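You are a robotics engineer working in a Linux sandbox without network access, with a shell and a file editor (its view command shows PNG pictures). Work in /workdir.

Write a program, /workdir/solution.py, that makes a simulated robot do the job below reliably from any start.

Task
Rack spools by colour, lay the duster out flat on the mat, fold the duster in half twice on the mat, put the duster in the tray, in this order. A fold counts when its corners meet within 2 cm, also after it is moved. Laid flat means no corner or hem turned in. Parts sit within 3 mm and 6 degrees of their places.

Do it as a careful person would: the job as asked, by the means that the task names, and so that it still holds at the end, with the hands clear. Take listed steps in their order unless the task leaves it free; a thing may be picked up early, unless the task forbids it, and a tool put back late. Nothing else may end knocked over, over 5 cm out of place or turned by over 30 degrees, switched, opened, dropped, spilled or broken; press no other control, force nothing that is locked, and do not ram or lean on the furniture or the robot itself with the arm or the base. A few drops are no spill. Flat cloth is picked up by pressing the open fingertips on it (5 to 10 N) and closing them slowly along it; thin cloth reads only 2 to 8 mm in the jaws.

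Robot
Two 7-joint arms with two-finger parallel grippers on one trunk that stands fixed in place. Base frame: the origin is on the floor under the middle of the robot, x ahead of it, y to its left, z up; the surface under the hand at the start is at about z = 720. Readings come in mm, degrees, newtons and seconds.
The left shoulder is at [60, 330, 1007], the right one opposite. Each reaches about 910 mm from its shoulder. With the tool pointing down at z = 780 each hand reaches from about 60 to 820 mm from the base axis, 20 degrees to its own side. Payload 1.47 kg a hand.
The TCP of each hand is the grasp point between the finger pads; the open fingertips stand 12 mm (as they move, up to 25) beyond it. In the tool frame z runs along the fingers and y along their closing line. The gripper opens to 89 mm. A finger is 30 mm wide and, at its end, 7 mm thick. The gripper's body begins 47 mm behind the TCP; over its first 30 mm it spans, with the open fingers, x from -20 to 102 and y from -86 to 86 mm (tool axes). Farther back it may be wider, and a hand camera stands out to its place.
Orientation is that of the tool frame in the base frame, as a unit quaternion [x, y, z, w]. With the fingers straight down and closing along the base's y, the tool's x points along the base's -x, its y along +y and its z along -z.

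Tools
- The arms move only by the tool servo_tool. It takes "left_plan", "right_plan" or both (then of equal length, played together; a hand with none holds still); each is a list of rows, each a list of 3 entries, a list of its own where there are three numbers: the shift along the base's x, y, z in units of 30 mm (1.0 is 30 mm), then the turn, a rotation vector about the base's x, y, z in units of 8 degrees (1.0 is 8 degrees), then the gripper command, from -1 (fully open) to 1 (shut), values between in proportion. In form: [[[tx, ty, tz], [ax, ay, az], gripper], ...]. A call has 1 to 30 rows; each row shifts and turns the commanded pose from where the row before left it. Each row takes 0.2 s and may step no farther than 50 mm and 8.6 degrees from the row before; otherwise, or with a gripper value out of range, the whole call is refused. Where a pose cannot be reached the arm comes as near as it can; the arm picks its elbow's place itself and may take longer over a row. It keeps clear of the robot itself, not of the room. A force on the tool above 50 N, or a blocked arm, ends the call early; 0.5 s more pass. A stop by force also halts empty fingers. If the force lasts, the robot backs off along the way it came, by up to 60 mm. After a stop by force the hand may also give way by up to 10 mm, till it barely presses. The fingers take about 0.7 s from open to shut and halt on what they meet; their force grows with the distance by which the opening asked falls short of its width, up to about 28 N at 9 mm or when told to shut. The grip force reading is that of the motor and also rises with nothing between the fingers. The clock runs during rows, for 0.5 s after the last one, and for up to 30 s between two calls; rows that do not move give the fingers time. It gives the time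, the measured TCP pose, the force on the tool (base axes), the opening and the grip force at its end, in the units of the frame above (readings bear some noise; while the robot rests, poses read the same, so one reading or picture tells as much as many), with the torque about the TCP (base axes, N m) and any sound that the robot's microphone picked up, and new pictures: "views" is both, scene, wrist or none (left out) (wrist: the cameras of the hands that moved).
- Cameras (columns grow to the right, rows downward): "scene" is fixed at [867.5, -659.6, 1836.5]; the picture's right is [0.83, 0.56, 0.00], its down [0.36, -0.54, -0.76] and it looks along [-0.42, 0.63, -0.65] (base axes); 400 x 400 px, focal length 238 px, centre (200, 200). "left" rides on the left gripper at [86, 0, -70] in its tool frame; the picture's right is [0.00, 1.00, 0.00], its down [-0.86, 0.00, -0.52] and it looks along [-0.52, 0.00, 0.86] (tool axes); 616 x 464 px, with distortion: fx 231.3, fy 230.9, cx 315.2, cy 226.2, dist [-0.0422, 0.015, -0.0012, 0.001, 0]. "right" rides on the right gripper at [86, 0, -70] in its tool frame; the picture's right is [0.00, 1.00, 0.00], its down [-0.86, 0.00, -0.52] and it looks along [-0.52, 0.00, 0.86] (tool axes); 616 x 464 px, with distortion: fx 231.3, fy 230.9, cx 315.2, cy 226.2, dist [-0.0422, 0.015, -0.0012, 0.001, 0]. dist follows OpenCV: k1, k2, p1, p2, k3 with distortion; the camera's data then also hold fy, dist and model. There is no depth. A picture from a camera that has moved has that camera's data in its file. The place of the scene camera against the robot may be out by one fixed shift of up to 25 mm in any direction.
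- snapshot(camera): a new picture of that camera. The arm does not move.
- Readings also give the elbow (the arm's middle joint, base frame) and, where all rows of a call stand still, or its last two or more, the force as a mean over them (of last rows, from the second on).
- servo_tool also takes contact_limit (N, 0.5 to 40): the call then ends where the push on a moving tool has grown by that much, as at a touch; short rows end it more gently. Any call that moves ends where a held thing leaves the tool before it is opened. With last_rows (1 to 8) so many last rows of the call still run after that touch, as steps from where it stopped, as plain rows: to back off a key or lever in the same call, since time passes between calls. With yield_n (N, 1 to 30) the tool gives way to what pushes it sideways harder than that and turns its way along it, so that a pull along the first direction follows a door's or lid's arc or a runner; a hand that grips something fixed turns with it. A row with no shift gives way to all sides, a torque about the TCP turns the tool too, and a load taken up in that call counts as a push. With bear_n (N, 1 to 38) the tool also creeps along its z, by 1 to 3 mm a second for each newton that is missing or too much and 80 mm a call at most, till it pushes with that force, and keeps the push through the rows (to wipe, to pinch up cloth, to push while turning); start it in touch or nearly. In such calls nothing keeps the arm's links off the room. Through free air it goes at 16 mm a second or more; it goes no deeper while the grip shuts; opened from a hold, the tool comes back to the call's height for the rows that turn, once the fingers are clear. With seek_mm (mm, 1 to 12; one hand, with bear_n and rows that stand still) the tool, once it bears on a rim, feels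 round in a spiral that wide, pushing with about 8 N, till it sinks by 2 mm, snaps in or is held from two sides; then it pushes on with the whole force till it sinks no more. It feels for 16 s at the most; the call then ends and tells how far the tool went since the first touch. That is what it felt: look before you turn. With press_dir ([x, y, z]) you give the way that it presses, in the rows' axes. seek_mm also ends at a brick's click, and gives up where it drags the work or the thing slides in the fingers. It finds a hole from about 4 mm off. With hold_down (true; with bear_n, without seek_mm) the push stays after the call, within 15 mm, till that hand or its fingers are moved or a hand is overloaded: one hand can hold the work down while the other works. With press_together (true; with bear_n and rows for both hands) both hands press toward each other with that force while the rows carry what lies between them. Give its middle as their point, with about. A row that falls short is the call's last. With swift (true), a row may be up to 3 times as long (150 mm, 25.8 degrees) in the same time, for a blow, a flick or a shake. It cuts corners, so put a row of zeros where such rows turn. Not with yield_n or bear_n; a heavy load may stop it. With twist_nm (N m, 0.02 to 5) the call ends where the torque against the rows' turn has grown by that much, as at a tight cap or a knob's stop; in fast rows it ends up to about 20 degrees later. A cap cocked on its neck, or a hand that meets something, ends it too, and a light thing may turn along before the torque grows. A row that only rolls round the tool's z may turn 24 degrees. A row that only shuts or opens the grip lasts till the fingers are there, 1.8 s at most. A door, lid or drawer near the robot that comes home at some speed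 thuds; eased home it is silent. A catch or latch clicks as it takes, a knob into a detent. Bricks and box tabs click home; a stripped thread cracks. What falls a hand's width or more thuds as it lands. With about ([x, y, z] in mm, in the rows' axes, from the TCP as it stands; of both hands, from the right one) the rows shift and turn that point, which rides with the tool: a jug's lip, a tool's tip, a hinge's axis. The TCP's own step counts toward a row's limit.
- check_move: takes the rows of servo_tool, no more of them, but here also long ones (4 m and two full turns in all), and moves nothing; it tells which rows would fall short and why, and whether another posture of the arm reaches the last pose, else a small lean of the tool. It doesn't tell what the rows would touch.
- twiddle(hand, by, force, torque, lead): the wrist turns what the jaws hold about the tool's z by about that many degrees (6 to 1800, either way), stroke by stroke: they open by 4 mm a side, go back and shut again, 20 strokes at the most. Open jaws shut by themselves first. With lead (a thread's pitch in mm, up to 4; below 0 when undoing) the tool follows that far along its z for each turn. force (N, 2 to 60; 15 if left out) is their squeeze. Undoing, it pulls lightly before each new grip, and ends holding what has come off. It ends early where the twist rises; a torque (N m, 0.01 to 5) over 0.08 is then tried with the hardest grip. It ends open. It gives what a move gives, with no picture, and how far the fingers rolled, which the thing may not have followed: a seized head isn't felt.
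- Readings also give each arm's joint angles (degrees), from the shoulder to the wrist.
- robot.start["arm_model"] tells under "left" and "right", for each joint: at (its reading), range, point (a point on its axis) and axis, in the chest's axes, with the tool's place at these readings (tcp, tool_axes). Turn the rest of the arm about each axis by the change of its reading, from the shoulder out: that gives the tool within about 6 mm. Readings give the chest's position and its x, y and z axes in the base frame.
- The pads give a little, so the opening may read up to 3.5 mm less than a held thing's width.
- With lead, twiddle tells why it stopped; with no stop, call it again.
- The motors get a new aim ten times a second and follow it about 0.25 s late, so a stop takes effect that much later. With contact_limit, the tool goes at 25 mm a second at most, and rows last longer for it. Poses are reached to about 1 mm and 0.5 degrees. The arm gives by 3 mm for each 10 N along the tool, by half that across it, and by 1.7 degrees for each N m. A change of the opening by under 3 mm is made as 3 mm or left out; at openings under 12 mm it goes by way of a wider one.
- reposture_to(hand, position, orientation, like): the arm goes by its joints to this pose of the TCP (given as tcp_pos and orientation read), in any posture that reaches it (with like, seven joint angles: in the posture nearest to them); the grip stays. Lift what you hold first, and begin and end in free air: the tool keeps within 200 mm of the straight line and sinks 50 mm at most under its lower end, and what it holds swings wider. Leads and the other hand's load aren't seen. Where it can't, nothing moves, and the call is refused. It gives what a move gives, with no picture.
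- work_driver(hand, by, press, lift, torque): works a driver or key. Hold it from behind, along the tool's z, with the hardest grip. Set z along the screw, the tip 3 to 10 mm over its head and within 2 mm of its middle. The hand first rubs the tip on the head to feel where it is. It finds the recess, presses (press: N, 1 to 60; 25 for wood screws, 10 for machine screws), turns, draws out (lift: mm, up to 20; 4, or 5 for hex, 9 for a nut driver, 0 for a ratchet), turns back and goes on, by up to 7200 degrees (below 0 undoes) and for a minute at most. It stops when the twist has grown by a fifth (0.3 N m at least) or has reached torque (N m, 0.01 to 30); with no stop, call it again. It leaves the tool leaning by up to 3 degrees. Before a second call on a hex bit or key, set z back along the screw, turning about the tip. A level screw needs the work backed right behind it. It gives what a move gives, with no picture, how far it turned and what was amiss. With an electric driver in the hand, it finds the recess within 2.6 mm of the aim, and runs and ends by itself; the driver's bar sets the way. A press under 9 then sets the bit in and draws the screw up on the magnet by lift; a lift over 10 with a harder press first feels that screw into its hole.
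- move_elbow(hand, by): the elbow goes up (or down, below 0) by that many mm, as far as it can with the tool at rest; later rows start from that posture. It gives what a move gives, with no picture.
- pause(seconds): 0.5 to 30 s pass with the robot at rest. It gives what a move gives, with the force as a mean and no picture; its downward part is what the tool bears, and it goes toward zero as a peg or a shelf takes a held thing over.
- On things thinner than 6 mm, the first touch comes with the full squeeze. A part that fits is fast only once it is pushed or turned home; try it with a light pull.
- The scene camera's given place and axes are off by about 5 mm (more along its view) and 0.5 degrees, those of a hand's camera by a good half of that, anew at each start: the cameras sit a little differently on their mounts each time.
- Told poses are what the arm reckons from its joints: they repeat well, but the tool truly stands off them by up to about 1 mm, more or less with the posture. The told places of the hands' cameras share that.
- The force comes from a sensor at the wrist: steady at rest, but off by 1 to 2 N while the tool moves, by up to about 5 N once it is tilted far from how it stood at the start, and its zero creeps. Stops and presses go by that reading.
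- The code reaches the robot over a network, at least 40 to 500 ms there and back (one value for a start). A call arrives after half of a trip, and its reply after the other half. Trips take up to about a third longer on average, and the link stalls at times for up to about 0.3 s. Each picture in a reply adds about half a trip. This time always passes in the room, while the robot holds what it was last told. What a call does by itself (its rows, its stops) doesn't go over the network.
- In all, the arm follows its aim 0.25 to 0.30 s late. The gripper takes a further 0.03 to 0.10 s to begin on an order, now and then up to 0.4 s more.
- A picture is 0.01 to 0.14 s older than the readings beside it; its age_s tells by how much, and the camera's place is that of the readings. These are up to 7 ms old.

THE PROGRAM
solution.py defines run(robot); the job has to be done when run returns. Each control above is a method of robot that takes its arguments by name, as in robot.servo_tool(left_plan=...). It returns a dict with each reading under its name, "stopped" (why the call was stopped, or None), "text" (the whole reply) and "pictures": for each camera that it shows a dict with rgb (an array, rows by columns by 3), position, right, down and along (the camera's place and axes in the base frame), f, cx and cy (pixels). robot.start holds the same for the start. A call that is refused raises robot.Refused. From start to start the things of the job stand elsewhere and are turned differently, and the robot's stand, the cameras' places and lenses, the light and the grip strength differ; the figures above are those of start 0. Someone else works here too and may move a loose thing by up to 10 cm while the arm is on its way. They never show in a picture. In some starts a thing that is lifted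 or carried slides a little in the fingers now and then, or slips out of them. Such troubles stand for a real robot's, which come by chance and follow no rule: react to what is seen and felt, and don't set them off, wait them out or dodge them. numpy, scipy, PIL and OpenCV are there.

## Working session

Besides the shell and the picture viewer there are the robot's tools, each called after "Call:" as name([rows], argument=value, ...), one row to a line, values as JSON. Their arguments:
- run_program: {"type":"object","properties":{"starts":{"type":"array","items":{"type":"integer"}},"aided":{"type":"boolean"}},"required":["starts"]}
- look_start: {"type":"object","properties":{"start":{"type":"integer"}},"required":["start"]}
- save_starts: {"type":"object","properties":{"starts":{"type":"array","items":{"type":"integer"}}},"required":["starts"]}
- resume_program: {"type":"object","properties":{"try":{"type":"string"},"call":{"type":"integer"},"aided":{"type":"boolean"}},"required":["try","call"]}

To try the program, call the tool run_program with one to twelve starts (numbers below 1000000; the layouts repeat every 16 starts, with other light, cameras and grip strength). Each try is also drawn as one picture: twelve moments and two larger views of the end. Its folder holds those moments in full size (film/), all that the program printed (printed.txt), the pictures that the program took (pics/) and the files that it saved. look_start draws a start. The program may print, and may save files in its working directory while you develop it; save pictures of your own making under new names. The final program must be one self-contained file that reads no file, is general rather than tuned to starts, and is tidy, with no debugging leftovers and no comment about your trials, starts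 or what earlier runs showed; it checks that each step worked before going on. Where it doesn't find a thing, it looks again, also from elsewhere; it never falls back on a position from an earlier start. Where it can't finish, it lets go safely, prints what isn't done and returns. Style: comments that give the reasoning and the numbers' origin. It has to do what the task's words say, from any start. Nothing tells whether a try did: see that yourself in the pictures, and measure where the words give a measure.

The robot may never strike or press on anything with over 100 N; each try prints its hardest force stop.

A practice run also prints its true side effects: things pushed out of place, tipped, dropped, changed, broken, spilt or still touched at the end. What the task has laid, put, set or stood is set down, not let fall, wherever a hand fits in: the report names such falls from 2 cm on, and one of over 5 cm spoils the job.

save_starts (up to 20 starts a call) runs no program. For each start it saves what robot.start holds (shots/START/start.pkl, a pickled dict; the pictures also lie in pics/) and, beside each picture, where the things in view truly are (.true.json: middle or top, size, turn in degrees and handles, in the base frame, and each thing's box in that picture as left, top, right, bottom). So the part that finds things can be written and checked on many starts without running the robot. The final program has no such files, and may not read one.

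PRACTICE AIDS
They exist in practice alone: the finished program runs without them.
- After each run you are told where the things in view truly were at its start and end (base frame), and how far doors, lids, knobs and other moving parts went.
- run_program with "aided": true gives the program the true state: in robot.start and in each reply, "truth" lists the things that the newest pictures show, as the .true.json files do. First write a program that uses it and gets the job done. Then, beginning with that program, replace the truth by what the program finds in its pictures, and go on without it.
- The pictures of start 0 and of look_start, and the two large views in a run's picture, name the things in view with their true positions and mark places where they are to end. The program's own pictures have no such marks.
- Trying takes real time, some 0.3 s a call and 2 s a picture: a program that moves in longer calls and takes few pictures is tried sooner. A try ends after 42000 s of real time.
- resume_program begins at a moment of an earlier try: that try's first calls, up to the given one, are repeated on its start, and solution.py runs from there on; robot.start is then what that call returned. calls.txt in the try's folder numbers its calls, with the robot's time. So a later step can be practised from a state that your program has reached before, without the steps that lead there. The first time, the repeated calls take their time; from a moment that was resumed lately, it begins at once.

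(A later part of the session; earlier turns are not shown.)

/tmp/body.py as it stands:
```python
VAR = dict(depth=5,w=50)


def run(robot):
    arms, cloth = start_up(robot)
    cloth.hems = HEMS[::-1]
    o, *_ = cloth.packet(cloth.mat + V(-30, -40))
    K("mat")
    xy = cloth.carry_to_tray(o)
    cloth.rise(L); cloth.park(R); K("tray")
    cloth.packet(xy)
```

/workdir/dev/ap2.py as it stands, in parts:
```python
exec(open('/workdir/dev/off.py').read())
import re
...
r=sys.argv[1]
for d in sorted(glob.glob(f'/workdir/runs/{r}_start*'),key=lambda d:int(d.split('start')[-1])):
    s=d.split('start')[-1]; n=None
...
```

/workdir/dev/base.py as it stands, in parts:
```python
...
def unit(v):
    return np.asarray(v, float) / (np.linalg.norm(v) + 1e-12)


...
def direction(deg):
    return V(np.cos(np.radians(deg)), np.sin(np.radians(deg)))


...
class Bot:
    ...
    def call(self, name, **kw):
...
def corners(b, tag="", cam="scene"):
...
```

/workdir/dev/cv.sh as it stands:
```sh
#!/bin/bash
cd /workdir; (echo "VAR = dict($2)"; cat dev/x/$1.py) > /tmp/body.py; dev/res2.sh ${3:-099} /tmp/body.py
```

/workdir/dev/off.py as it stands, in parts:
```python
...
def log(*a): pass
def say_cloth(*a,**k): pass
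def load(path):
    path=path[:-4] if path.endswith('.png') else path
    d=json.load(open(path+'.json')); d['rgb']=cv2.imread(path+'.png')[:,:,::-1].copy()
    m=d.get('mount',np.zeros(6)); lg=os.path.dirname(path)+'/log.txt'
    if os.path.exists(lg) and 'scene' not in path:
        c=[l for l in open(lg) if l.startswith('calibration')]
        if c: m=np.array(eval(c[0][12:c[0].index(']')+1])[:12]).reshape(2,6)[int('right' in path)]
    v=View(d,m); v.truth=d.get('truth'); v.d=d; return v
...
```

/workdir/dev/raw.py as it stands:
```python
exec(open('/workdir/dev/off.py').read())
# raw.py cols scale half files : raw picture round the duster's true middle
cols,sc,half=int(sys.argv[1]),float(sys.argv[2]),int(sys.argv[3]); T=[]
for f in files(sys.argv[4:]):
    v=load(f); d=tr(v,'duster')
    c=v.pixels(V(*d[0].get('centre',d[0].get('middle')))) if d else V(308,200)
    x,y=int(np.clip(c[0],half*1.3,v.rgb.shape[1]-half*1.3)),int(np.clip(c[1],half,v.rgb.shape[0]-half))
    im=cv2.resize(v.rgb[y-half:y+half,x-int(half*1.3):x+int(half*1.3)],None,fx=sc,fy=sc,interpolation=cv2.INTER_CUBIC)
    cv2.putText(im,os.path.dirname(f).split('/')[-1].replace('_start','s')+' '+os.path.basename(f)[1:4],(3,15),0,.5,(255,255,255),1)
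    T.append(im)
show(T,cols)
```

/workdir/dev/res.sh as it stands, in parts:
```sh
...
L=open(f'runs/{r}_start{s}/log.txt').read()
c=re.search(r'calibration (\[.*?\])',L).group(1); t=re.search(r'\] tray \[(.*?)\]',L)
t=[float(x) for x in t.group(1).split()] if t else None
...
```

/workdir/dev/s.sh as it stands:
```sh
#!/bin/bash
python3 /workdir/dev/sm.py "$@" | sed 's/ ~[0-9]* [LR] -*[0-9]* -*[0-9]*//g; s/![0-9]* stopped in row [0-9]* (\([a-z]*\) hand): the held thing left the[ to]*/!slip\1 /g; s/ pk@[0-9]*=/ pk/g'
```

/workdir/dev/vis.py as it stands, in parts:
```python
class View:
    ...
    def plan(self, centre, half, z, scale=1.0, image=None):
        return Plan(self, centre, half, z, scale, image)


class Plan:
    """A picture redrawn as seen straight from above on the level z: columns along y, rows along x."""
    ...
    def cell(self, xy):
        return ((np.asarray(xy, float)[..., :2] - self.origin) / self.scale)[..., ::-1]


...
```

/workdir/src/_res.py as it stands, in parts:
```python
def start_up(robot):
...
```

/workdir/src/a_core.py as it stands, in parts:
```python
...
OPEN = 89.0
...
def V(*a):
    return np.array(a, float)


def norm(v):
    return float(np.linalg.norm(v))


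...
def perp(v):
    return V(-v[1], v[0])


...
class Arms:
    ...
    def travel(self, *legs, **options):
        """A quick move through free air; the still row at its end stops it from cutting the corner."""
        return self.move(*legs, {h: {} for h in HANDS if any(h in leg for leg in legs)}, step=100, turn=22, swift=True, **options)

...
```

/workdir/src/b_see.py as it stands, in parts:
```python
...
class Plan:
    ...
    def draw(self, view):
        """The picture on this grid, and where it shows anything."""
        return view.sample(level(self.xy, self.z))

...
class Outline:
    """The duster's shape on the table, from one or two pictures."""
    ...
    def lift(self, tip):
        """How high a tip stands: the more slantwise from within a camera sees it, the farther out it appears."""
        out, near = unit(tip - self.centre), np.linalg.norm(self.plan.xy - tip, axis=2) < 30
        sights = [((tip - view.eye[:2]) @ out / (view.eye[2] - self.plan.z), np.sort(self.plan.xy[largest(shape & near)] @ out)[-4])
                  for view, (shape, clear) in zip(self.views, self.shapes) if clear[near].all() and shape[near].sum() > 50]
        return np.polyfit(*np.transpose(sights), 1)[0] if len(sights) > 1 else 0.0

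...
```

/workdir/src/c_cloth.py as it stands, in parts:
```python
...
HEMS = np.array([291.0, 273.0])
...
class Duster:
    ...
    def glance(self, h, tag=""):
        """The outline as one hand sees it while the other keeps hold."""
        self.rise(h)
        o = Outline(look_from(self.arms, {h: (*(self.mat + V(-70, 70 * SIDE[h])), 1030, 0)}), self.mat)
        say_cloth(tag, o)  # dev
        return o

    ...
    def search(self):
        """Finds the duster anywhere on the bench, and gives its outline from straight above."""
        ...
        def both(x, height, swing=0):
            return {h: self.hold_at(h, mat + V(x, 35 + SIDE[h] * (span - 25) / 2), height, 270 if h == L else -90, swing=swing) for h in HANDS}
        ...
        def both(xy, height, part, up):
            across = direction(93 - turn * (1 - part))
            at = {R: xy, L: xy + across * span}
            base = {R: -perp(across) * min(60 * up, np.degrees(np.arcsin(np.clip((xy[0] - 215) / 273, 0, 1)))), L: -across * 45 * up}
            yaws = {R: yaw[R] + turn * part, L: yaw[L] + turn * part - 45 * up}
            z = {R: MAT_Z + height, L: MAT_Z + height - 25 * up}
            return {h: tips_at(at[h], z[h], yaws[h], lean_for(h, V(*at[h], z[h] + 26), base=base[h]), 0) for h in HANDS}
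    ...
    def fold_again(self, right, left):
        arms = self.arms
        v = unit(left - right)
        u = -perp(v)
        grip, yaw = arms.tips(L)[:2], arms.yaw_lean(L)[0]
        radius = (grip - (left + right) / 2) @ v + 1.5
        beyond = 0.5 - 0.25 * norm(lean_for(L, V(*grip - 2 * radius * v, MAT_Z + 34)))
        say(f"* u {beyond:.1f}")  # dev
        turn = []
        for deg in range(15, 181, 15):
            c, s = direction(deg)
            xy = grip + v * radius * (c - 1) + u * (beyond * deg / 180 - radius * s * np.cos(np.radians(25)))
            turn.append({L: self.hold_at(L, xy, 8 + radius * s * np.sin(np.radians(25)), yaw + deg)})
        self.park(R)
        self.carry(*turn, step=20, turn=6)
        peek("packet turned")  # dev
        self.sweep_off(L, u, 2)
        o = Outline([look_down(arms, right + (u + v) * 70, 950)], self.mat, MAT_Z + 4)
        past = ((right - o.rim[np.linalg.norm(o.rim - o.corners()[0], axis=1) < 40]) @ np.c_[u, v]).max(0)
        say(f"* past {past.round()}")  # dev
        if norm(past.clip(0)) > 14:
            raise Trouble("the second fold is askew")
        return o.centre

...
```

```bash
cd /workdir && dev/s.sh 152 | sed -E 's/=[0-9.]+\/f/:/g'
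```

```text
== 151:
  @10 .31 g2.0 len378 g2.3 span395 tri@42 adv27 adv44 g2.3 @79:13 p02un @87:6 p13 @95:6 p02un @104:5 p13 @112:5 FLAT g3.2/2.3 F1@120 F1@122(300x138) * u 0.5 pk10 * past [1. 8.] pk10 [4 0][1.3 0.5] high 3 g2.0 pk8 pk8 pk9 pk9 [0 2][1.4 3.7] high 9 DUSTER True
== 152:
  @10 .29 g1.9 len272 g2.4 len261 g2.9 span363 span377 len283 g12.0 len325 g2.4 span340 span356 len327 g2.9 span347 span358 len331 g1.9 len303 g6.8 span313 span321 len320 g3.6 span333 span344 X(duster stays bunched)
  @181 .21 g2.4 len349 g3.1 span394 tri@213 adv30 adv47 g1.9 @250:33 p02un @258:22 p13 @266:18 psweep0 @274:19 p0un2un @282:16 psweep0 @290:19 p0un2un @298:13 proll0 @306:26 p0un2un @314:7 p0un3 @322:4 FLAT g2.4/2.4 F1@330 F1@332(302x142) * u 0.5 pk13 * past [4. 5.] pk13 [10 0][-0.7 0.3] high 3 pk9 [0 0][0.5 -0.8] high -1 g3.1 pk9 pk5 pk5 pk6 [0 0][1.3 0.4] high -3 DUSTER True
== 153:
  @10 .33 g2.1 len351 g9.1 !slipright X(duster slipped)
  @48 .25 g3.5 len367 g2.1 span388 tri@81 adv37 g2.1 @110:27 p02un @118:10 pbend1 @124:7 p13 @132:2 FLAT g2.4/2.4 F1@140 F1@142(300x138) * u -1.0 pk8 * past [2. 8.] pk8 [2 0][4.3 2.5] high 3 g3.5 pk9 pk9 pk8 pk9 [0 4][3 4.8] high 4 DUSTER True
== 154:
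  @10 .27 g1.6 g2.4 len338 g2.8 span370 span384 tri@51 adv23 adv41 g2.8 @88:34 p02un @96:21 p13 @104:19 psweep2 @112:20 p02un @120:21 proll2 @128:52 p02un @136:17 pbend1 @144:15 p13 @152:12 p02un @160:8 p03 @168:5 FLAT g2.4/2.4 F1@176 F1@178(299x139) * u -3.5 pk10 * past [4. 7.] pk10 [4 0][3.8 2.5] high 2 g3.2 pk6 pk7 pk6 pk6 [0 2][5.5 1.6] high -1 DUSTER True
== 156:
  @11 .3 g1.9 len380 g1.9 span402 tri@43 adv28 adv49 g1.9 @80:24 p02un @88:19 proll0 @96:25 p0un2un @104:10 p13 @112:4 p0un3 @120:3 FLAT g2.4/2.4 F1@128 F1@130(300x142) * u -1.5 pk28 * past [ 1. 21.] X(second fold is askew)
  @147 .27 g1.9 len338 g1.6 g12.7 len353 g1.9 span385 tri@194 adv54 g1.6 g1.9 @228:15 p02un @236:12 p13 @244:4 FLAT g2.4/2.4 F1@252 F1@255(280x149) * u -1.0 pk9 * past [5. 5.] pk8 [0 0][3.5 3.6] high 8 !slipleft g1.6 g2.4 pk10 pk7 pk7 pk6 [0 0][6.5 3.4] high 6 DUSTER True
== 157:
  @10 .29 g2.0 len366 g2.0 span397 tri@42 adv25 adv42 g2.0 @79:24 p02un @87:15 p13 @95:16 pbend2 @101:16 proll2 @109:36 p02un @118:26 psweep2 @126:19 p02un @134:18 p13 @142:19 p02un @150:17 X(duster does not come flat)
  @161 1.0 * relay g2.0 g4.4 @187:25 p02un @195:24 p02un @203:23 psweep2 @212:39 p02un @220:24 proll2 @228:33 p02un @236:15 proll2 @244:24 p02un @253:16 X(duster does not come flat)
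  @264 .97 g0.0 g1.5 g2.4 len347 g10.0 span383 tri@307 adv49 g0.0 g2.4 @341:15 p02un @349:16 pbend1 @357:21 psweep1 @365:15 p1un3 @373:13 pbend1 @379:12 proll1 @387:36 p1un3 @395:35 psweep1 @403:15 p1un3 @411:14 X(duster does not come flat)
  @423 .99 * relay g4.8 g1.5 g2.0 @454:21 p02un @462:24 p13 @470:29 p02un @478:31 p13 @486:32 p02un @494:30 p13 @502:30 p13 @510:28 p13 @519:29 p13 @527:28 X(duster does not come flat) DUSTER False
== 158:
  @9 .27 g1.9 len372 g5.6 span393 tri@41 adv18 adv34 g2.5 @78:23 p02un @86:19 p13 @94:15 p02un @102:7 p13 @110:3 FLAT g2.5/2.5 F1@118 F1@121(299x140) * u -2.5 pk20 * past [ 3. 17.] X(second fold is askew)
  @138 .27 g1.9 len298 g1.6 g2.5 len333 g9.6 !slipright X(duster slipped)
  @191 .22 g1.9 len224 g0.9 g3.1 len308 g8.1 span352 span375 len346 g2.5 span374 tri@266 adv47 g1.6 g2.5 @300:25 p02un @308:8 p13 @316:2 FLAT g3.1/2.5 F1@324 F1@326(280x152) * u -2.5 pk42 * past [3. 4.] pk41 [2 0][1 1.4] high 9 g2.5 pk43 pk42 pk41 pk40 [0 0][2.6 1.6] high 10 DUSTER True
== 161:
  @11 .31 g1.9 len382 g2.4 span396 tri@43 adv32 g2.9 @72:15 p02un @80:5 p13 @88:2 FLAT g2.4/2.4 F1@96 F1@98(302x142) * u 0.5 pk8 * past [2. 5.] pk9 [0 0][1.3 1.5] high 5 g2.9 pk6 pk8 pk8 pk9 [0 2][1.8 1.8] high 7 DUSTER True
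== 162:
  @10 .28 g2.4 len375 g2.0 span396 tri@42 adv42 g2.4 @71:26 p02un @79:14 pbend3 @87:10 pbend3 @93:5 pbend0 @101:6 p03 @109:5 FLAT g2.0/2.4 F1@117 F1@119(301x140) * u -3.5 pk29 * past [ 0. 21.] X(second fold is askew)
  @136 .27 g2.8 len329 g0.0 g2.0 !slipleft X(stopped in row 22 (left hand): h)
  @174 .25 g2.8 len229 g2.8 len279 g2.4 span323 span333 len284 g2.8 len360 g2.8 span395 tri@259 adv33 g2.4 @288:29 p02un @296:27 p03 @304:17 psweep2 @312:13 p02un @320:12 p13 @328:11 psweep2 @336:11 p02un @344:11 p13 @352:12 p13 @360:8 FLAT g2.8/2.4 F1@368 F1@371(300x139) * u -3.5 pk16 * past [8. 4.] pk16 [0 0][2.4 4.5] high 8 g3.2 pk14 pk18 pk17 pk17 [0 0][4.9 -0.4] high 10 DUSTER True
== 163:
  @10 .24 X(hand can't get at duster)
  @27 .28 g2.0 len353 g2.0 span387 tri@59 adv32 g2.3 @88:23 p02un @96:10 p13 @104:3 FLAT g2.3/2.3 F1@112 F1@114(284x150) * u 0.5 pk11 * past [4. 0.] pk11 [2 0][-1.2 1.6] high 5 g2.3 pk9 pk13 pk14 pk13 [4 7][1.3 4.5] high 1 DUSTER True
== 165:
  @9 .31 g2.0 len379 g2.5 span396 tri@41 adv32 g2.0 @70:16 p02un @78:6 p13 @86:4 FLAT g4.0/2.0 F1@94 F1@96(301x140) * u 0.5 pk7 * past [1. 8.] pk8 [2 0][4.3 0.4] high 2 g2.8 pk7 pk8 pk7 pk6 [2 4][4.3 3.7] high 3 DUSTER True
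== 166:
  @9 .27 g2.4 len355 g3.3 span387 tri@41 adv33 g2.9 @70:29 p02un @78:15 pbend2 @86:16 pbend2 @95:8 pbend0 @103:8 p13 @111:4 FLAT g2.4/2.9 F1@119 F1@121(298x139) * u 0.5 pk16 * past [1. 6.] pk18 [2 0][2.1 0.6] high 8 g2.0 pk96 pk95 pk95 pk95 [0 2][2.6 -1.5] high 10 DUSTER True
```

```bash
cd /workdir && grep -E "packet|fold 1 a|smooth 5" runs/152_start166/log.txt | cut -c1-150;  grep -E "packet|fold 1 a|smooth 2" runs/152_start158/log.txt | cut -c1-150; grep -E "packet t|fold 1 a" runs/152_start1{56,62}/log.txt | cut -c15-170; python3 dev/raw.py 4 1.7 85 152s166:134l,135l,159l,160l 152s158:339l,340l,364l,365l 152s158:127l 152s156:136l 152s162:125l,409l
```

```text
[111 t=306] LOOK smooth 5 area 80.0 open 1.0 top 738 [[440,396,724],[446,101,733],[722,99,724],[715,393,738]]
[121 t=338] fold 1 area 40.3 open 0.49 top 748 [[458,406,726],[460,111,735],[460,108,728],[459,405,724]]
[125 t=349] packet turned open 0.26 top 746 [[463,105,731],[463,105,729],[460,107,725],[463,113,740]]
[131 t=366] packet 1.02 area 20.2 open 0.27 top 741 [[463,105,731],[463,106,730],[460,107,725],[463,114,741]]
[143 t=396] packet pinched open 0.22 top 822 [[463,105,732],[462,108,731],[460,110,726],[467,115,822]]
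[146 t=407] packet carried open 0.25 top 756 [[644,455,733],[638,457,733],[635,459,727],[723,495,732]]
[149 t=412] packet released open 0.26 top 755 [[640,454,733],[635,457,734],[632,458,727],[721,491,732]]
[157 t=429] packet 1.04 area 20.7 open 0.26 top 753 [[638,457,733],[633,460,734],[630,461,727],[720,490,732]]
[94 t=276] LOOK smooth 2 area 74.9 open 0.95 top 743 [[482,91,724],[513,-199,731],[766,-186,726],[760,92,724]]
[121 t=355] fold 1 area 40.5 open 0.49 top 746 [[495,106,724],[500,-188,737],[497,-190,724],[497,107,723]]
[125 t=368] packet turned open 0.26 top 750 [[508,-206,729],[500,-196,729],[497,-190,724],[497,-195,730]]
[316 t=939] LOOK smooth 2 area 80.4 open 1.0 top 732 [[474,-212,732],[769,-198,727],[755,76,726],[458,64,725]]
[326 t=974] fold 1 area 41.2 open 0.5 top 745 [[498,-181,733],[496,-181,724],[496,95,724],[496,96,727]]
[330 t=986] packet turned open 0.26 top 750 [[502,-185,731],[496,-181,724],[496,-182,734],[501,-143,726]]
[336 t=1005] packet 1.04 area 20.6 open 0.26 top 744 [[502,-184,731],[496,-181,724],[496,-180,734],[501,-143,726]]
[348 t=1038] packet pinched open 0.24 top 747 [[502,-185,730],[496,-182,724],[498,-186,734],[501,-144,726]]
[351 t=1051] packet carried open 0.25 top 751 [[658,177,730],[653,179,725],[655,177,735],[656,218,727]]
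[354 t=1056] packet released open 0.25 top 744 [[658,177,730],[653,179,725],[654,180,735],[656,218,727]]
[362 t=1077] packet 1.05 area 21.0 open 0.26 top 744 [[657,178,730],[653,179,725],[654,182,735],[656,218,727]]
156/log.txt:[130 t=300] fold 1 area 40.8 open 0.49 top 748 [[509,158,724],[510,-140,725],[509,-140,724],[510,158,723]]
156/log.txt:[134 t=311] packet turned open 0.27 top 750 [[526,-162,724],[511,-144,724],[509,-140,724],[511,-147,726]]
156/log.txt:[255 t=618] fold 1 area 41.4 open 0.5 top 749 [[500,148,724],[500,149,724],[498,-129,724],[500,-130,724]]
156/log.txt:[259 t=630] packet turned open 0.26 top 751 [[495,-135,730],[498,-132,728],[499,-130,724],[500,-130,724]]
162/log.txt:[119 t=377] fold 1 area 40.6 open 0.49 top 747 [[521,107,734],[520,-188,734],[520,-190,724],[521,107,724]]
162/log.txt:[123 t=389] packet turned open 0.27 top 753 [[540,-211,724],[522,-192,730],[520,-190,724],[525,-197,734]]
162/log.txt:[371 t=1110] fold 1 area 39.4 open 0.49 top 748 [[525,105,738],[521,-189,725],[521,-191,724],[520,103,724]]
162/log.txt:[375 t=1122] packet turned open 0.26 top 751 [[517,-193,724],[523,-193,724],[521,-191,724],[516,-186,736]]
```

View /workdir/dev/v/a.png

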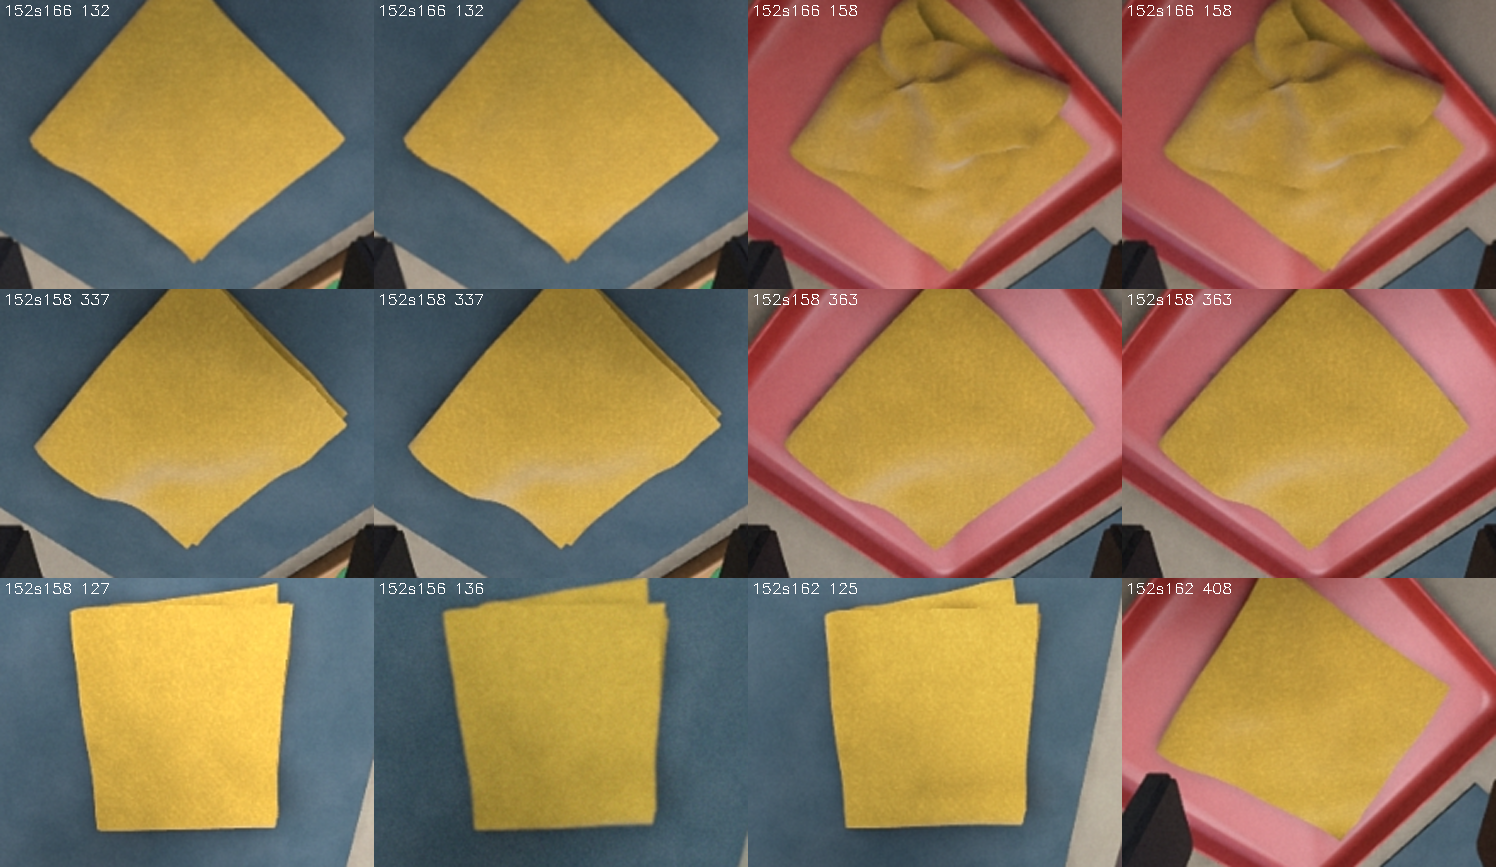

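```bash
cd /workdir && cat dev/off.py | head -40; cat > dev/bu.py <<'E'
exec(open('/workdir/dev/off.py').read())
import re
def profile(both,o):
    q=o.corners(); out=[]
    for end,sign in zip(q[[1,3]],(1,-1)):
        u=unit(end-q[0]); n=-perp(u)*sign; hs=[]
        for a in range(10,71,10):
            p=q[0]+u*a; s=[]
            for view,(shape,clear) in zip(both.views,both.shapes):
                pts=p+np.arange(-20,30,.5)[:,None,None]*n+np.arange(-3,4)[:,None]*u
                m=cv2.remap(shape.astype(np.float32),both.plan.cell(pts).astype(np.float32),None,cv2.INTER_LINEAR)
                s.append(((p-view.eye[:2])@n/(view.eye[2]-both.plan.z),m.mean(1).sum()*.5))
            hs.append(np.polyfit(*np.transpose(s),1)[0])
        out.append(hs)
    return np.array(out)
def rough(o,view):
    pl=Plan(o.centre,110,727); rgb,_=pl.draw(view); g=np.log(cv2.GaussianBlur(rgb[...,:2].astype(np.float32).mean(2),(0,0),1.5)+4)
    gx,gy=np.gradient(g); m=np.hypot(gx,gy)
    d=cv2.remap(o.depth,o.plan.cell(pl.xy).astype(np.float32),None,cv2.INTER_LINEAR)
    k=(d>22)&(np.linalg.norm(pl.xy-o.corners()[0],axis=2)<125)
    return np.sort(m[k])[-150]*1000
rows=[]
for r in sys.argv[1:]:
  for d in sorted(glob.glob(f'/workdir/runs/{r}_start*')):
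    Ls=open(d+'/log.txt').read().split('\n'); mat=V(*eval(re.search(r'calibration (\[.*?\])','\n'.join(Ls)).group(1))[12:14])
    for l in Ls:
        m=re.match(r'\[(\d+) .*packet \d',l)
        if m and os.path.exists(f'{d}/p{int(m.group(1))+1:03d}_left.png'):
            n=int(m.group(1)); vs=[load(f'{d}/p{k:03d}_left.png') for k in (n,n+1)]
            c=np.array(eval(l[l.index('[['):])); e=np.linalg.norm(c[:,None]-c,axis=2).max()
            o=Outline(vs[:1],mat,727); b=Outline(vs,mat,724.5)
            h=profile(b,o)
            rows.append((e,f"{d.split('/')[-1].replace('_start','s')}:{n} e{e:.0f} tip{b.lift(o.corners()[0]):.0f} {h.round().astype(int).tolist()} r{rough(o,vs[0]):.0f}/{rough(o,vs[1]):.0f}".replace(', ',' ')))
for e,s in sorted(rows): print(s)
E
python3 dev/bu.py 137 138 151 152
```

```text
import json,pickle,glob,os,sys
for f in ['a_core.py','b_see.py']+sorted(os.path.basename(x) for x in glob.glob('/workdir/src/[cde]_*.py')): exec(open('/workdir/src/'+f).read())
def say(*a,**k): pass
def log(*a): pass
def say_cloth(*a,**k): pass
def load(path):
    path=path[:-4] if path.endswith('.png') else path
    d=json.load(open(path+'.json')); d['rgb']=cv2.imread(path+'.png')[:,:,::-1].copy()
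    m=d.get('mount',np.zeros(6)); lg=os.path.dirname(path)+'/log.txt'
    if os.path.exists(lg) and 'scene' not in path:
        c=[l for l in open(lg) if l.startswith('calibration')]
        if c: m=np.array(eval(c[0][12:c[0].index(']')+1])[:12]).reshape(2,6)[int('right' in path)]
    v=View(d,m); v.truth=d.get('truth'); v.d=d; return v
def tr(v,name): return [t for t in (v.truth or []) if t['name']==name]
MATS=[(600,25),(550,-25),(650,-75),(500,-25),(500,25),(600,75),(550,225),(500,25),(600,25),(600,-25),(600,-125),(550,25),(600,-25),(550,75),(600,-75),(500,-25)]
def mat_of(run): return V(*MATS[int(run.rstrip('/').split('start')[-1].split('/')[0])%16])
def show(tiles,cols,name='a'):
    H=max(t.shape[0] for t in tiles); W=max(t.shape[1] for t in tiles); T=[]
    for t in tiles:
        if t.ndim==2: t=np.dstack([t]*3)
        c=np.zeros((H,W,3),np.uint8); c[:t.shape[0],:t.shape[1]]=t; T.append(c)
    while len(T)%cols: T.append(np.zeros((H,W,3),np.uint8))
    cv2.imwrite(f'/workdir/dev/v/{name}.png',np.vstack([np.hstack(T[i:i+cols]) for i in range(0,len(T),cols)])[:,:,::-1])
def mark(im,pl,p,col=(255,0,0),txt=None,r=3):
    c=tuple(int(round(x)) for x in pl.cell(p)); cv2.circle(im,c,r,col,1)
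    if txt is not None: cv2.putText(im,str(txt),(c[0]+4,c[1]-3),0,.4,col,1)
def files(args):
    """run_start:call[l|r],call.. -> newest picture at or before that call"""
    out=[]
    for a in args:
        if ':' not in a: out.append(a); continue
        r,cs=a.split(':'); r='/workdir/runs/'+r.replace('s','_start')
        for c in cs.split(','):
            cam={'r':'right','l':'left','s':'scene'}.get(c[-1],'left'); n=int(c.rstrip('lrs'))
            out.append([f for f in sorted(glob.glob(f'{r}/p*_{cam}.png')) if int(os.path.basename(f)[1:4])<=n][-1])
    return out
138s137:118 e4 tip1 [[3 4 7 7 5 5 3] [2 2 2 2 2 3 5]] r9/8
151s141:124 e6 tip3 [[3 4 3 4 6 6 4] [7 9 6 6 6 3 2]] r7/8
151s144:139 e6 tip3 [[7 6 5 6 7 5 3] [9 8 4 2 2 2 2]] r9/8
152s154:214 e6 tip-1 [[4 4 2 5 6 6 3] [1 5 2 0 1 1 0]] r7/7
152s152:381 e6 tip-2 [[8 10 7 4 3 4 5] [-1 6 4 4 3 2 2]] r5/5
152s165:132 e6 tip3 [[3 5 8 8 6 5 5] [0 1 -1 0 0 1 0]] r8/8
152s156:298 e6 tip6 [[6 3 4 5 5 4 4] [0 2 4 2 0 0 2]] r8/9
151s147:97 e6 tip1 [[2 2 0 2 3 2 2] [5 5 3 4 5 3 2]] r9/8
137s123:540 e7 tip10 [[8 7 7 7 7 7 7] [3 2 3 3 4 4 5]] r8/8
138s128:150 e7 tip3 [[2 3 2 3 6 4 2] [5 5 5 5 6 5 2]] r9/9
152s153:152 e8 tip3 [[3 2 2 3 4 3 3] [3 2 1 0 2 2 0]] r9/9
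137s124:223 e8 tip6 [[6 4 3 3 3 3 3] [4 2 2 1 2 1 2]] r9/8
152s165:106 e8 tip2 [[3 4 5 5 4 3 3] [1 0 2 2 2 2 0]] r9/8
137s127:186 e8 tip7 [[6 5 3 3 3 3 3] [10 8 5 2 3 2 1]] r8/8
152s156:265 e8 tip7 [[7 7 7 7 5 5 6] [4 5 7 4 4 4 4]] r9/9
152s152:355 e9 tip-1 [[8 8 7 6 6 8 8] [4 6 5 4 4 2 2]] r5/4
151s147:123 e9 tip1 [[0 0 -2 0 3 3 1] [5 4 1 0 0 0 2]] r8/8
152s153:178 e9 tip4 [[6 5 3 4 9 9 7] [5 4 0 0 0 2 3]] r8/8
152s161:108 e9 tip5 [[6 5 3 5 5 5 3] [6 6 5 2 2 0 1]] r8/8
151s141:152 e9 tip4 [[4 2 2 3 5 5 3] [1 2 0 1 2 1 2]] r7/7
152s151:158 e9 tip9 [[8 6 5 6 8 8 5] [9 6 1 -1 1 1 1]] r8/9
137s123:518 e9 tip6 [[6 5 5 5 6 6 6] [1 2 1 5 17 18 14]] r9/9
151s143:154 e9 tip6 [[5 4 6 8 7 6 5] [4 3 2 0 1 2 2]] r8/8
152s161:134 e9 tip7 [[11 10 8 9 10 9 7] [10 6 4 4 4 4 4]] r8/8
138s132:126 e9 tip2 [[3 2 2 2 3 2 2] [2 2 1 0 -2 -1 -1]] r7/7
152s151:132 e10 tip3 [[5 4 3 3 5 3 2] [5 4 2 0 2 2 1]] r9/9
151s146:145 e10 tip5 [[3 2 2 2 3 3 2] [2 2 1 1 1 0 0]] r7/8
151s144:165 e10 tip5 [[11 9 7 6 7 6 5] [7 7 5 4 4 4 4]] r8/8
152s154:188 e10 tip2 [[3 3 2 3 2 2 2] [8 10 7 7 5 5 5]] r8/9
137s120:188 e11 tip7 [[8 7 6 7 8 7 5] [3 2 2 0 0 0 0]] r7/7
138s133:109 e11 tip5 [[2 3 4 3 3 2 3] [4 2 5 3 0 0 -1]] r9/9
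137s127:206 e11 tip10 [[10 7 3 3 2 1 2] [9 5 2 2 3 3 4]] r8/8
151s143:126 e11 tip2 [[2 2 3 4 5 5 5] [2 2 2 2 2 2 2]] r8/8
151s148:237 e11 tip9 [[6 5 3 6 9 8 4] [8 7 4 2 0 1 0]] r10/9
151s155:150 e11 tip7 [[3 3 3 2 2 3 3] [7 5 5 3 4 3 2]] r8/7
152s163:124 e11 tip5 [[3 3 3 1 0 1 0] [3 2 3 6 4 2 2]] r9/9
138s136:115 e11 tip4 [[5 4 6 4 3 3 3] [2 2 0 -1 -1 -1 0]] r9/9
138s136:95 e12 tip2 [[2 3 3 2 2 2 2] [5 6 8 5 5 4 5]] r10/9
151s148:211 e12 tip10 [[2 2 3 5 7 7 6] [8 5 2 2 2 2 0]] r10/9
151s155:176 e13 tip0 [[6 6 3 2 3 4 3] [4 4 4 2 2 1 2]] r7/7
137s120:208 e13 tip6 [[8 7 6 5 6 6 4] [3 1 1 1 1 1 2]] r6/7
137s124:243 e13 tip6 [[5 4 3 3 3 2 3] [6 5 3 3 2 2 2]] r7/8
137s116:778 e13 tip2 [[6 5 3 5 5 5 6] [4 3 5 7 6 3 2]] r9/9
152s152:342 e13 tip3 [[5 2 0 1 1 1 0] [6 9 6 3 2 2 0]] r6/4
152s163:150 e13 tip1 [[4 3 2 3 2 2 2] [0 0 0 2 1 2 2]] r8/8
138s138:119 e13 tip5 [[3 3 3 2 1 2 2] [7 13 10 6 5 3 5]] r8/8
151s146:119 e14 tip3 [[3 3 2 2 3 3 3] [10 7 4 3 2 5 7]] r8/8
137s121:171 e14 tip7 [[0 2 3 0 0 2 0] [7 4 2 0 0 -1 0]] r9/10
137s119:668 e15 tip11 [[8 6 5 6 8 6 4] [11 5 6 10 12 9 6]] r9/10
138s135:103 e15 tip5 [[6 3 2 2 3 2 5] [1 8 9 3 2 2 2]] r8/8
138s135:123 e15 tip7 [[-3 1 -1 0 1 3 4] [-6 -20 -7 4 2 -1 -2]] r8/12
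137s116:790 e16 tip4 [[3 5 5 5 5 8 10] [2 5 7 5 4 1 2]] r10/9
152s162:381 e16 tip8 [[4 4 5 6 5 3 3] [6 2 3 5 6 7 6]] r8/9
137s121:191 e16 tip1 [[4 7 5 5 5 4 3] [3 3 5 3 3 0 1]] r9/11
137s122:548 e17 tip16 [[7 3 3 5 4 3 2] [10 7 5 7 9 8 9]] r10/10
152s162:407 e17 tip10 [[8 6 6 7 6 5 4] [7 5 3 3 3 5 4]] r8/9
137s115:315 e17 tip14 [[9 7 5 4 3 3 3] [9 4 3 5 6 6 8]] r7/6
137s115:335 e18 tip12 [[13 12 9 8 7 5 5] [7 3 2 2 2 2 3]] r4/7
152s166:131 e18 tip8 [[2 1 0 0 0 0 2] [11 9 9 5 5 5 2]] r8/9
137s116:301 e18 tip14 [[11 7 4 3 5 4 3] [8 4 7 8 3 0 3]] r9/9
138s137:138 e18 tip0 [[2 3 6 6 6 3 2] [0 1 0 1 2 3 2]] r8/14
137s116:810 e19 tip5 [[7 6 5 5 6 9 11] [6 1 0 0 0 2 2]] r9/10
137s116:281 e19 tip13 [[8 7 9 10 10 6 5] [2 2 4 2 1 2 3]] r9/9
138s128:170 e22 tip0 [[4 5 5 3 1 2 3] [-1 5 1 1 0 2 5]] r8/10
137s122:568 e22 tip12 [[5 3 2 5 4 2 1] [17 9 3 1 2 3 4]] r8/8
151s140:181 e24 tip6 [[10 13 11 7 8 4 3] [-2 5 3 1 0 0 0]] r8/8
137s119:648 e25 tip7 [[9 4 3 6 6 8 5] [2 11 22 17 9 8 6]] r9/9
137s125:266 e25 tip9 [[7 5 2 2 2 2 2] [5 1 1 2 2 2 2]] r9/9
137s125:246 e25 tip7 [[10 7 2 3 4 5 5] [9 4 2 0 0 0 0]] r8/9
138s132:146 e26 tip0 [[4 5 0 1 2 2 2] [-2 -2 -2 -1 -1 -1 -1]] r7/8
151s142:172 e28 tip4 [[0 -1 0 1 3 1 -1] [6 5 0 1 0 0 0]] r10/11
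151s142:159 e28 tip-0 [[0 1 0 0 1 0 1] [13 2 1 1 0 0 2]] r11/11
151s140:168 e29 tip8 [[3 3 2 2 2 1 2] [8 25 22 14 9 6 5]] r9/9
151s142:198 e30 tip6 [[0 -1 -1 2 2 1 -1] [12 9 -1 0 1 0 2]] r9/10
138s138:139 e31 tip0 [[3 3 2 0 0 0 0] [3 4 0 1 1 0 1]] r13/11
137s116:487 e34 tip20 [[19 12 8 5 4 5 5] [24 23 15 9 7 5 4]] r10/10
137s116:467 e34 tip17 [[6 4 8 7 5 5 5] [22 27 20 15 12 12 12]] r9/9
137s126:350 e35 tip10 [[5 6 6 6 4 3 3] [5 7 4 5 6 5 12]] r12/13
138s133:129 e35 tip2 [[5 7 6 5 3 3 4] [1 1 14 3 2 2 4]] r11/9
137s126:330 e36 tip8 [[5 6 6 4 2 3 2] [1 -1 5 2 4 4 6]] r13/11
137s126:318 e39 tip2 [[6 6 5 2 0 0 1] [1 3 5 7 5 2 2]] r13/10
152s158:362 e40 tip10 [[4 3 3 4 3 5 3] [7 4 1 1 2 7 15]] r9/9
152s158:336 e41 tip9 [[5 3 1 2 3 2 3] [3 3 2 2 3 7 16]] r9/9
152s166:157 e95 tip10 [[6 5 2 2 0 0 0] [6 4 6 6 6 6 5]] r31/19
```

```bash
cd /workdir && cat > dev/par.py <<'E'
import sys,re,glob,numpy as np
rows=[]
for r in sys.argv[1:]:
  for d in sorted(glob.glob(f'runs/{r}_start*')):
    sp=[];g=[];cur=None
    for l in open(d+'/log.txt'):
        if '] pinch' in l: sp=[]
        m=re.search(r'\] span (\d+)',l)
        if m: sp.append(int(m.group(1)))
        if 'triangle' in l and '[[' in l:
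            c=np.array(eval(l[l.index('[['):])); a,b=np.argmax(c[:,1]),np.argmin(c[:,1])
            cur=[sp[-1],len(sp),f'{min(a,b)}{max(a,b)}',int(np.linalg.norm(c[a]-c[b])),'']; rows.append(cur)
        if cur and 'FLAT' in l: cur[4]='F'; cur=None
        if 'TROUBLE' in l: cur=None
for k in sorted({r[2] for r in rows}):
    print(k,' '.join(f"{r[0]}{'*'*(r[1]>1)}{r[4]}" for r in sorted(rows) if r[2]==k))
E
python3 dev/par.py 130 131 132 133 134 135 136 137 138 151 152 2>&1 | tail; cat > dev/x/t2.py <<'E'


def run(robot):
    arms, cloth = start_up(robot)
    cloth.hems = HEMS[::-1]
    q = cloth.glance(R, "fold 1").corners()
    try:
        cloth.fold_again(q[0], q[3])
    except Trouble:
        pass
    K("mat")
E
sed -i 's/beyond = 0.5 - 0.25 \* norm/beyond = VAR.get("b", 0.5) - 0.25 * norm/; s/@ v + 1.5$/@ v + VAR.get("r", 1.5)/; s/np.radians(25)/np.radians(VAR.get("t", 25))/' src/c_cloth.py; dev/cv.sh t2 "b=-4" 152
```

```text
02 373*F 376*F 379F 381F 382 384 384F 384 384*F 385F 386F 386* 386* 387 387 387F 387F 387 387 387F 387F 387F 388 388F 389F 389F 390F 390F 390* 391 391 392F 392F 392 393 393F 393F 394 394F 395F 395 395F 396F 396F 396F 396F 396 396F 397 397F 397F 399F 400F 400 400F 400F 400*F 401F 402F
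13 374F 381F 383 385F 389
built
```

Call:
resume_program(try="152_start156", call=130, aided=true)

```text
start 156: the program ran to its end; ended at 322 s after 10 calls; force stops 0; side effects: none; picture: runs/153_start156/film.png
truly, at the start (base frame, mm): spool middle [524.0, -502.0, 746.0], turned 170.0 degrees; spool middle [422.0, -362.0, 746.0], turned 12.0 degrees; spool middle [653.0, -490.0, 746.0], turned 109.0 degrees; spool middle [504.0, -366.0, 746.0], turned -61.0 degrees; spool middle [428.0, -486.0, 746.0], turned 125.0 degrees; spool middle [584.0, -378.0, 746.0], turned 11.0 degrees; duster middle [454.0, 280.0, 735.0], its own corners [[513.0, 380.0, 721.0], [459.0, 303.0, 721.0], [409.0, 265.0, 746.0], [532.0, 311.0, 721.0]], 30% lying open; mat top [600.0, -25.0, 723.0], turned -90.0 degrees; duster tray top [730.0, 300.0, 724.0], turned -90.0 degrees; tray middle [730.0, 300.0, 731.0], turned -90.0 degrees; spool rack middle [605.0, -255.0, 749.0], turned -90.0 degrees
truly, at the end (base frame, mm): spool middle [524.0, -502.0, 746.0], turned 170.0 degrees; spool middle [422.0, -362.0, 746.0], turned 12.0 degrees; spool middle [653.0, -490.0, 746.0], turned 109.0 degrees; spool middle [504.0, -366.0, 746.0], turned -61.0 degrees; spool middle [428.0, -486.0, 746.0], turned 125.0 degrees; spool middle [584.0, -378.0, 746.0], turned 11.0 degrees; duster middle [574.0, -76.0, 727.0], its own corners [[521.0, -160.0, 724.0], [518.0, -150.0, 724.0], [509.0, -140.0, 724.0], [509.0, -146.0, 725.0]], 27% lying open; mat top [600.0, -25.0, 723.0], turned -90.0 degrees; duster tray top [730.0, 300.0, 724.0], turned -90.0 degrees; spool rack middle [605.0, -255.0, 749.0], turned -90.0 degrees; tray middle [730.0, 300.0, 731.0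], turned -90.0 degrees
```

```bash
cd /workdir && dev/s.sh 153
```

```text
== 156: F1@3 * u -6.0 pk23 * past [ 5. 17.] * mat 23 top22 [[0,0,0],[-3,10,0],[-12,20,0],[-12,14,1]]
```

```bash
cd /workdir && dev/cv.sh t2 "t=40" 152
```

```text
built
```

Call:
resume_program(try="152_start156", call=130, aided=true)

```text
start 156: the program ran to its end; ended at 322 s after 10 calls; force stops 0; side effects: none; picture: runs/154_start156/film.png
truly, at the start (base frame, mm): spool middle [524.0, -502.0, 746.0], turned 170.0 degrees; spool middle [422.0, -362.0, 746.0], turned 12.0 degrees; spool middle [653.0, -490.0, 746.0], turned 109.0 degrees; spool middle [504.0, -366.0, 746.0], turned -61.0 degrees; spool middle [428.0, -486.0, 746.0], turned 125.0 degrees; spool middle [584.0, -378.0, 746.0], turned 11.0 degrees; duster middle [454.0, 280.0, 735.0], its own corners [[513.0, 380.0, 721.0], [459.0, 303.0, 721.0], [409.0, 265.0, 746.0], [532.0, 311.0, 721.0]], 30% lying open; mat top [600.0, -25.0, 723.0], turned -90.0 degrees; duster tray top [730.0, 300.0, 724.0], turned -90.0 degrees; tray middle [730.0, 300.0, 731.0], turned -90.0 degrees; spool rack middle [605.0, -255.0, 749.0], turned -90.0 degrees
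truly, at the end (base frame, mm): spool middle [524.0, -502.0, 746.0], turned 170.0 degrees; spool middle [422.0, -362.0, 746.0], turned 12.0 degrees; spool middle [653.0, -490.0, 746.0], turned 109.0 degrees; spool middle [504.0, -366.0, 746.0], turned -61.0 degrees; spool middle [428.0, -486.0, 746.0], turned 125.0 degrees; spool middle [584.0, -378.0, 746.0], turned 11.0 degrees; duster middle [576.0, -77.0, 727.0], its own corners [[529.0, -163.0, 724.0], [510.0, -142.0, 724.0], [509.0, -140.0, 724.0], [520.0, -152.0, 727.0]], 27% lying open; mat top [600.0, -25.0, 723.0], turned -90.0 degrees; duster tray top [730.0, 300.0, 724.0], turned -90.0 degrees; spool rack middle [605.0, -255.0, 749.0], turned -90.0 degrees; tray middle [730.0, 300.0, 731.0], turned -90.0 degrees
```

```bash
cd /workdir && dev/cv.sh t2 "r=-2" 152
```

```text
built
```

Call:
resume_program(try="152_start156", call=130, aided=true)

```text
start 156: the program ran to its end; ended at 321 s after 10 calls; force stops 0; side effects: none; picture: runs/155_start156/film.png
truly, at the start (base frame, mm): spool middle [524.0, -502.0, 746.0], turned 170.0 degrees; spool middle [422.0, -362.0, 746.0], turned 12.0 degrees; spool middle [653.0, -490.0, 746.0], turned 109.0 degrees; spool middle [504.0, -366.0, 746.0], turned -61.0 degrees; spool middle [428.0, -486.0, 746.0], turned 125.0 degrees; spool middle [584.0, -378.0, 746.0], turned 11.0 degrees; duster middle [454.0, 280.0, 735.0], its own corners [[513.0, 380.0, 721.0], [459.0, 303.0, 721.0], [409.0, 265.0, 746.0], [532.0, 311.0, 721.0]], 30% lying open; mat top [600.0, -25.0, 723.0], turned -90.0 degrees; duster tray top [730.0, 300.0, 724.0], turned -90.0 degrees; tray middle [730.0, 300.0, 731.0], turned -90.0 degrees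; spool rack middle [605.0, -255.0, 749.0], turned -90.0 degrees
truly, at the end (base frame, mm): spool middle [524.0, -502.0, 746.0], turned 170.0 degrees; spool middle [422.0, -362.0, 746.0], turned 12.0 degrees; spool middle [653.0, -490.0, 746.0], turned 109.0 degrees; spool middle [504.0, -366.0, 746.0], turned -61.0 degrees; spool middle [428.0, -486.0, 746.0], turned 125.0 degrees; spool middle [584.0, -378.0, 746.0], turned 11.0 degrees; duster middle [575.0, -72.0, 727.0], its own corners [[527.0, -157.0, 725.0], [510.0, -142.0, 724.0], [509.0, -140.0, 724.0], [515.0, -143.0, 728.0]], 27% lying open; mat top [600.0, -25.0, 723.0], turned -90.0 degrees; duster tray top [730.0, 300.0, 724.0], turned -90.0 degrees; spool rack middle [605.0, -255.0, 749.0], turned -90.0 degrees; tray middle [730.0, 300.0, 731.0], turned -90.0 degrees
```

```bash
cd /workdir && dev/s.sh 154; dev/s.sh 155; for d in runs/{138,151,152}_start*; do grep -B1 "fold 1 held" $d/log.txt | python3 -c "
import sys,re,numpy as np
L=sys.stdin.read().split('\n')
for a,b in zip(L,L[1:]):
    if 'fold 1 held' in b: print('$d'[5:], re.sub(r'F\[.*?\]','',a)[a.find('|'):][:50])
"; done | head -40
```

```text
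== 156: F1@3 * u -1.5 pk31 * past [ 4. 20.] * mat 30 top20 [[0,0,0],[-19,21,0],[-20,23,0],[-9,11,3]]
== 156: F1@3 * u -1.0 pk25 * past [ 5. 13.] * mat 25 top23 [[17,-15,1],[0,0,0],[-1,2,0],[5,-1,4]]
138_start128 | l [607, 166, 749] y90 l1,0  g2.0 | r [602, -96, 
138_start132 | l [515, 172, 749] y93 l0,0  g2.5 | r [531, -88, 
138_start133 | l [604, 215, 749] y90 l0,-0  g2.0 | r [598, -45,
138_start135 | l [496, 148, 749] y94 l0,-0  g3.2 | r [508, -92,
138_start136 | l [610, 170, 749] y94 l0,-0  g2.9 | r [618, -92,
138_start137 | l [616, 125, 749] y94 l0,-0  g2.4 | r [631, -136
138_start138 | l [629, 28, 749] y91 l1,-0  g2.3 | r [638, -233,
151_start140 | l [614, 112, 749] y88 l-0,-1  g2.4 | r [601, -12
151_start141 | l [562, 224, 749] y93 l0,-0  g2.3 | r [571, -39,
151_start142 | l [635, 81, 749] y92 l0,0  g2.1 | r [642, -181, 
151_start143 | l [514, 122, 749] y95 l0,0  g2.5 | r [530, -142,
151_start144 | l [616, 166, 750] y95 l1,-0  g2.5 | r [631, -95,
151_start146 | l [654, 63, 750] y89 l0,0  g2.4 | r [649, -198, 
151_start147 | l [511, 132, 749] y91 l0,-0  g2.8 | r [514, -128
151_start148 | l [514, 177, 749] y92 l0,0  g2.4 | r [517, -85, 
151_start155 | l [571, 165, 748] y87 l0,0  g2.4 | r [555, -99, 
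152_start151 | l [516, 176, 749] y92 l0,0  g3.2 | r [519, -86, 
152_start152 | l [600, 152, 749] y89 l1,-0  g2.4 | r [591, -105
152_start153 | l [605, 120, 749] y93 l0,-0  g2.4 | r [624, -143
152_start154 | l [598, 24, 750] y91 l0,-0  g2.4 | r [596, -237,
152_start156 | l [603, 126, 749] y93 l1,-0  g2.4 | r [612, -136
152_start156 | l [605, 98, 749] y93 l0,-0  g2.4 | r [622, -143,
152_start158 | l [631, 79, 749] y92 l1,-0  g2.5 | r [639, -184,
152_start158 | l [605, 52, 749] y92 l0,-0  g3.1 | r [619, -189,
152_start161 | l [560, 126, 749] y93 l0,-1  g2.4 | r [574, -136
152_start162 | l [653, 76, 749] y92 l1,-0  g2.0 | r [656, -186,
152_start162 | l [675, 85, 749] y89 l0,-0  g2.8 | r [658, -172,
152_start163 | l [500, 96, 749] y96 l0,-0  g2.3 | r [523, -142,
152_start165 | l [608, 220, 750] y94 l0,-0  g4.0 | r [620, -40,
152_start166 | l [582, 379, 749] y90 l0,0  g2.4 | r [583, 118, 
```

```bash
cd /workdir && cat > dev/x/t3.py <<'E'


def run(robot):
    arms, cloth = start_up(robot)
    cloth.hems = HEMS[::-1]
    q = cloth.glance(R, "fold 1").corners()
    carry = cloth.carry
    def c2(*legs, **kw):
        arms.travel({R: dict(p=V(*(q[0] + V(-130, 20)), 830), yaw=-335, lean=direction(25) * 25, w=OPEN)})
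        for a, b in ((0, 3), (3, 6), (6, 8), (8, 10), (10, 11), (11, 12)):
            carry(*legs[a:b], **kw)
            arms.call("snapshot", camera=R)
            say_cloth("step")
    cloth.carry = c2
    try:
        cloth.fold_again(q[0], q[3])
    except Trouble:
        pass
    K("mat")
E
dev/cv.sh t3 "t=15" 152
```

```text
built
```

Call:
resume_program(try="152_start156", call=130, aided=true)

```text
start 156: the program ran to its end; ended at 329 s after 21 calls; force stops 0; side effects: none; picture: runs/156_start156/film.png
truly, at the start (base frame, mm): spool middle [524.0, -502.0, 746.0], turned 170.0 degrees; spool middle [422.0, -362.0, 746.0], turned 12.0 degrees; spool middle [653.0, -490.0, 746.0], turned 109.0 degrees; spool middle [504.0, -366.0, 746.0], turned -61.0 degrees; spool middle [428.0, -486.0, 746.0], turned 125.0 degrees; spool middle [584.0, -378.0, 746.0], turned 11.0 degrees; duster middle [454.0, 280.0, 735.0], its own corners [[513.0, 380.0, 721.0], [459.0, 303.0, 721.0], [409.0, 265.0, 746.0], [532.0, 311.0, 721.0]], 30% lying open; mat top [600.0, -25.0, 723.0], turned -90.0 degrees; duster tray top [730.0, 300.0, 724.0], turned -90.0 degrees; tray middle [730.0, 300.0, 731.0], turned -90.0 degrees; spool rack middle [605.0, -255.0, 749.0], turned -90.0 degrees
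truly, at the end (base frame, mm): spool middle [524.0, -502.0, 746.0], turned 170.0 degrees; spool middle [422.0, -362.0, 746.0], turned 12.0 degrees; spool middle [653.0, -490.0, 746.0], turned 109.0 degrees; spool middle [504.0, -366.0, 746.0], turned -61.0 degrees; spool middle [428.0, -486.0, 746.0], turned 125.0 degrees; spool middle [584.0, -378.0, 746.0], turned 11.0 degrees; duster middle [575.0, -77.0, 727.0], its own corners [[529.0, -166.0, 724.0], [511.0, -142.0, 724.0], [509.0, -140.0, 724.0], [515.0, -152.0, 726.0]], 27% lying open; mat top [600.0, -25.0, 723.0], turned -90.0 degrees; duster tray top [730.0, 300.0, 724.0], turned -90.0 degrees; spool rack middle [605.0, -255.0, 749.0], turned -90.0 degrees; tray middle [730.0, 300.0, 731.0], turned -90.0 degrees
```

```bash
cd /workdir && dev/s.sh 156; grep step runs/156*/log.txt; python3 dev/raw.py 3 1.5 120 $(ls runs/156_start156/p*_right.png | tail -6)
```

```text
== 156: F1@3 * u -1.5 pk33 * past [ 4. 22.] * mat 33 top22 [[0,0,0],[-18,24,0],[-20,26,0],[-14,14,2]]
[7 t=311] step open 0.43 top 771 [[500,153,724],[510,-140,725],[509,-140,724],[511,158,726]]
[9 t=313] step open 0.39 top 781 [[453,86,724],[510,-140,725],[509,-140,724],[480,113,727]]
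[11 t=315] step open 0.36 top 778 [[437,-4,724],[510,-140,725],[509,-140,724],[444,19,724]]
[13 t=318] step open 0.32 top 765 [[462,-93,724],[511,-141,724],[509,-140,724],[456,-73,725]]
[15 t=319] step open 0.28 top 757 [[490,-132,724],[511,-142,724],[509,-140,724],[479,-113,724]]
[17 t=320] step open 0.27 top 751 [[529,-166,724],[511,-143,724],[509,-140,724],[515,-151,726]]
```

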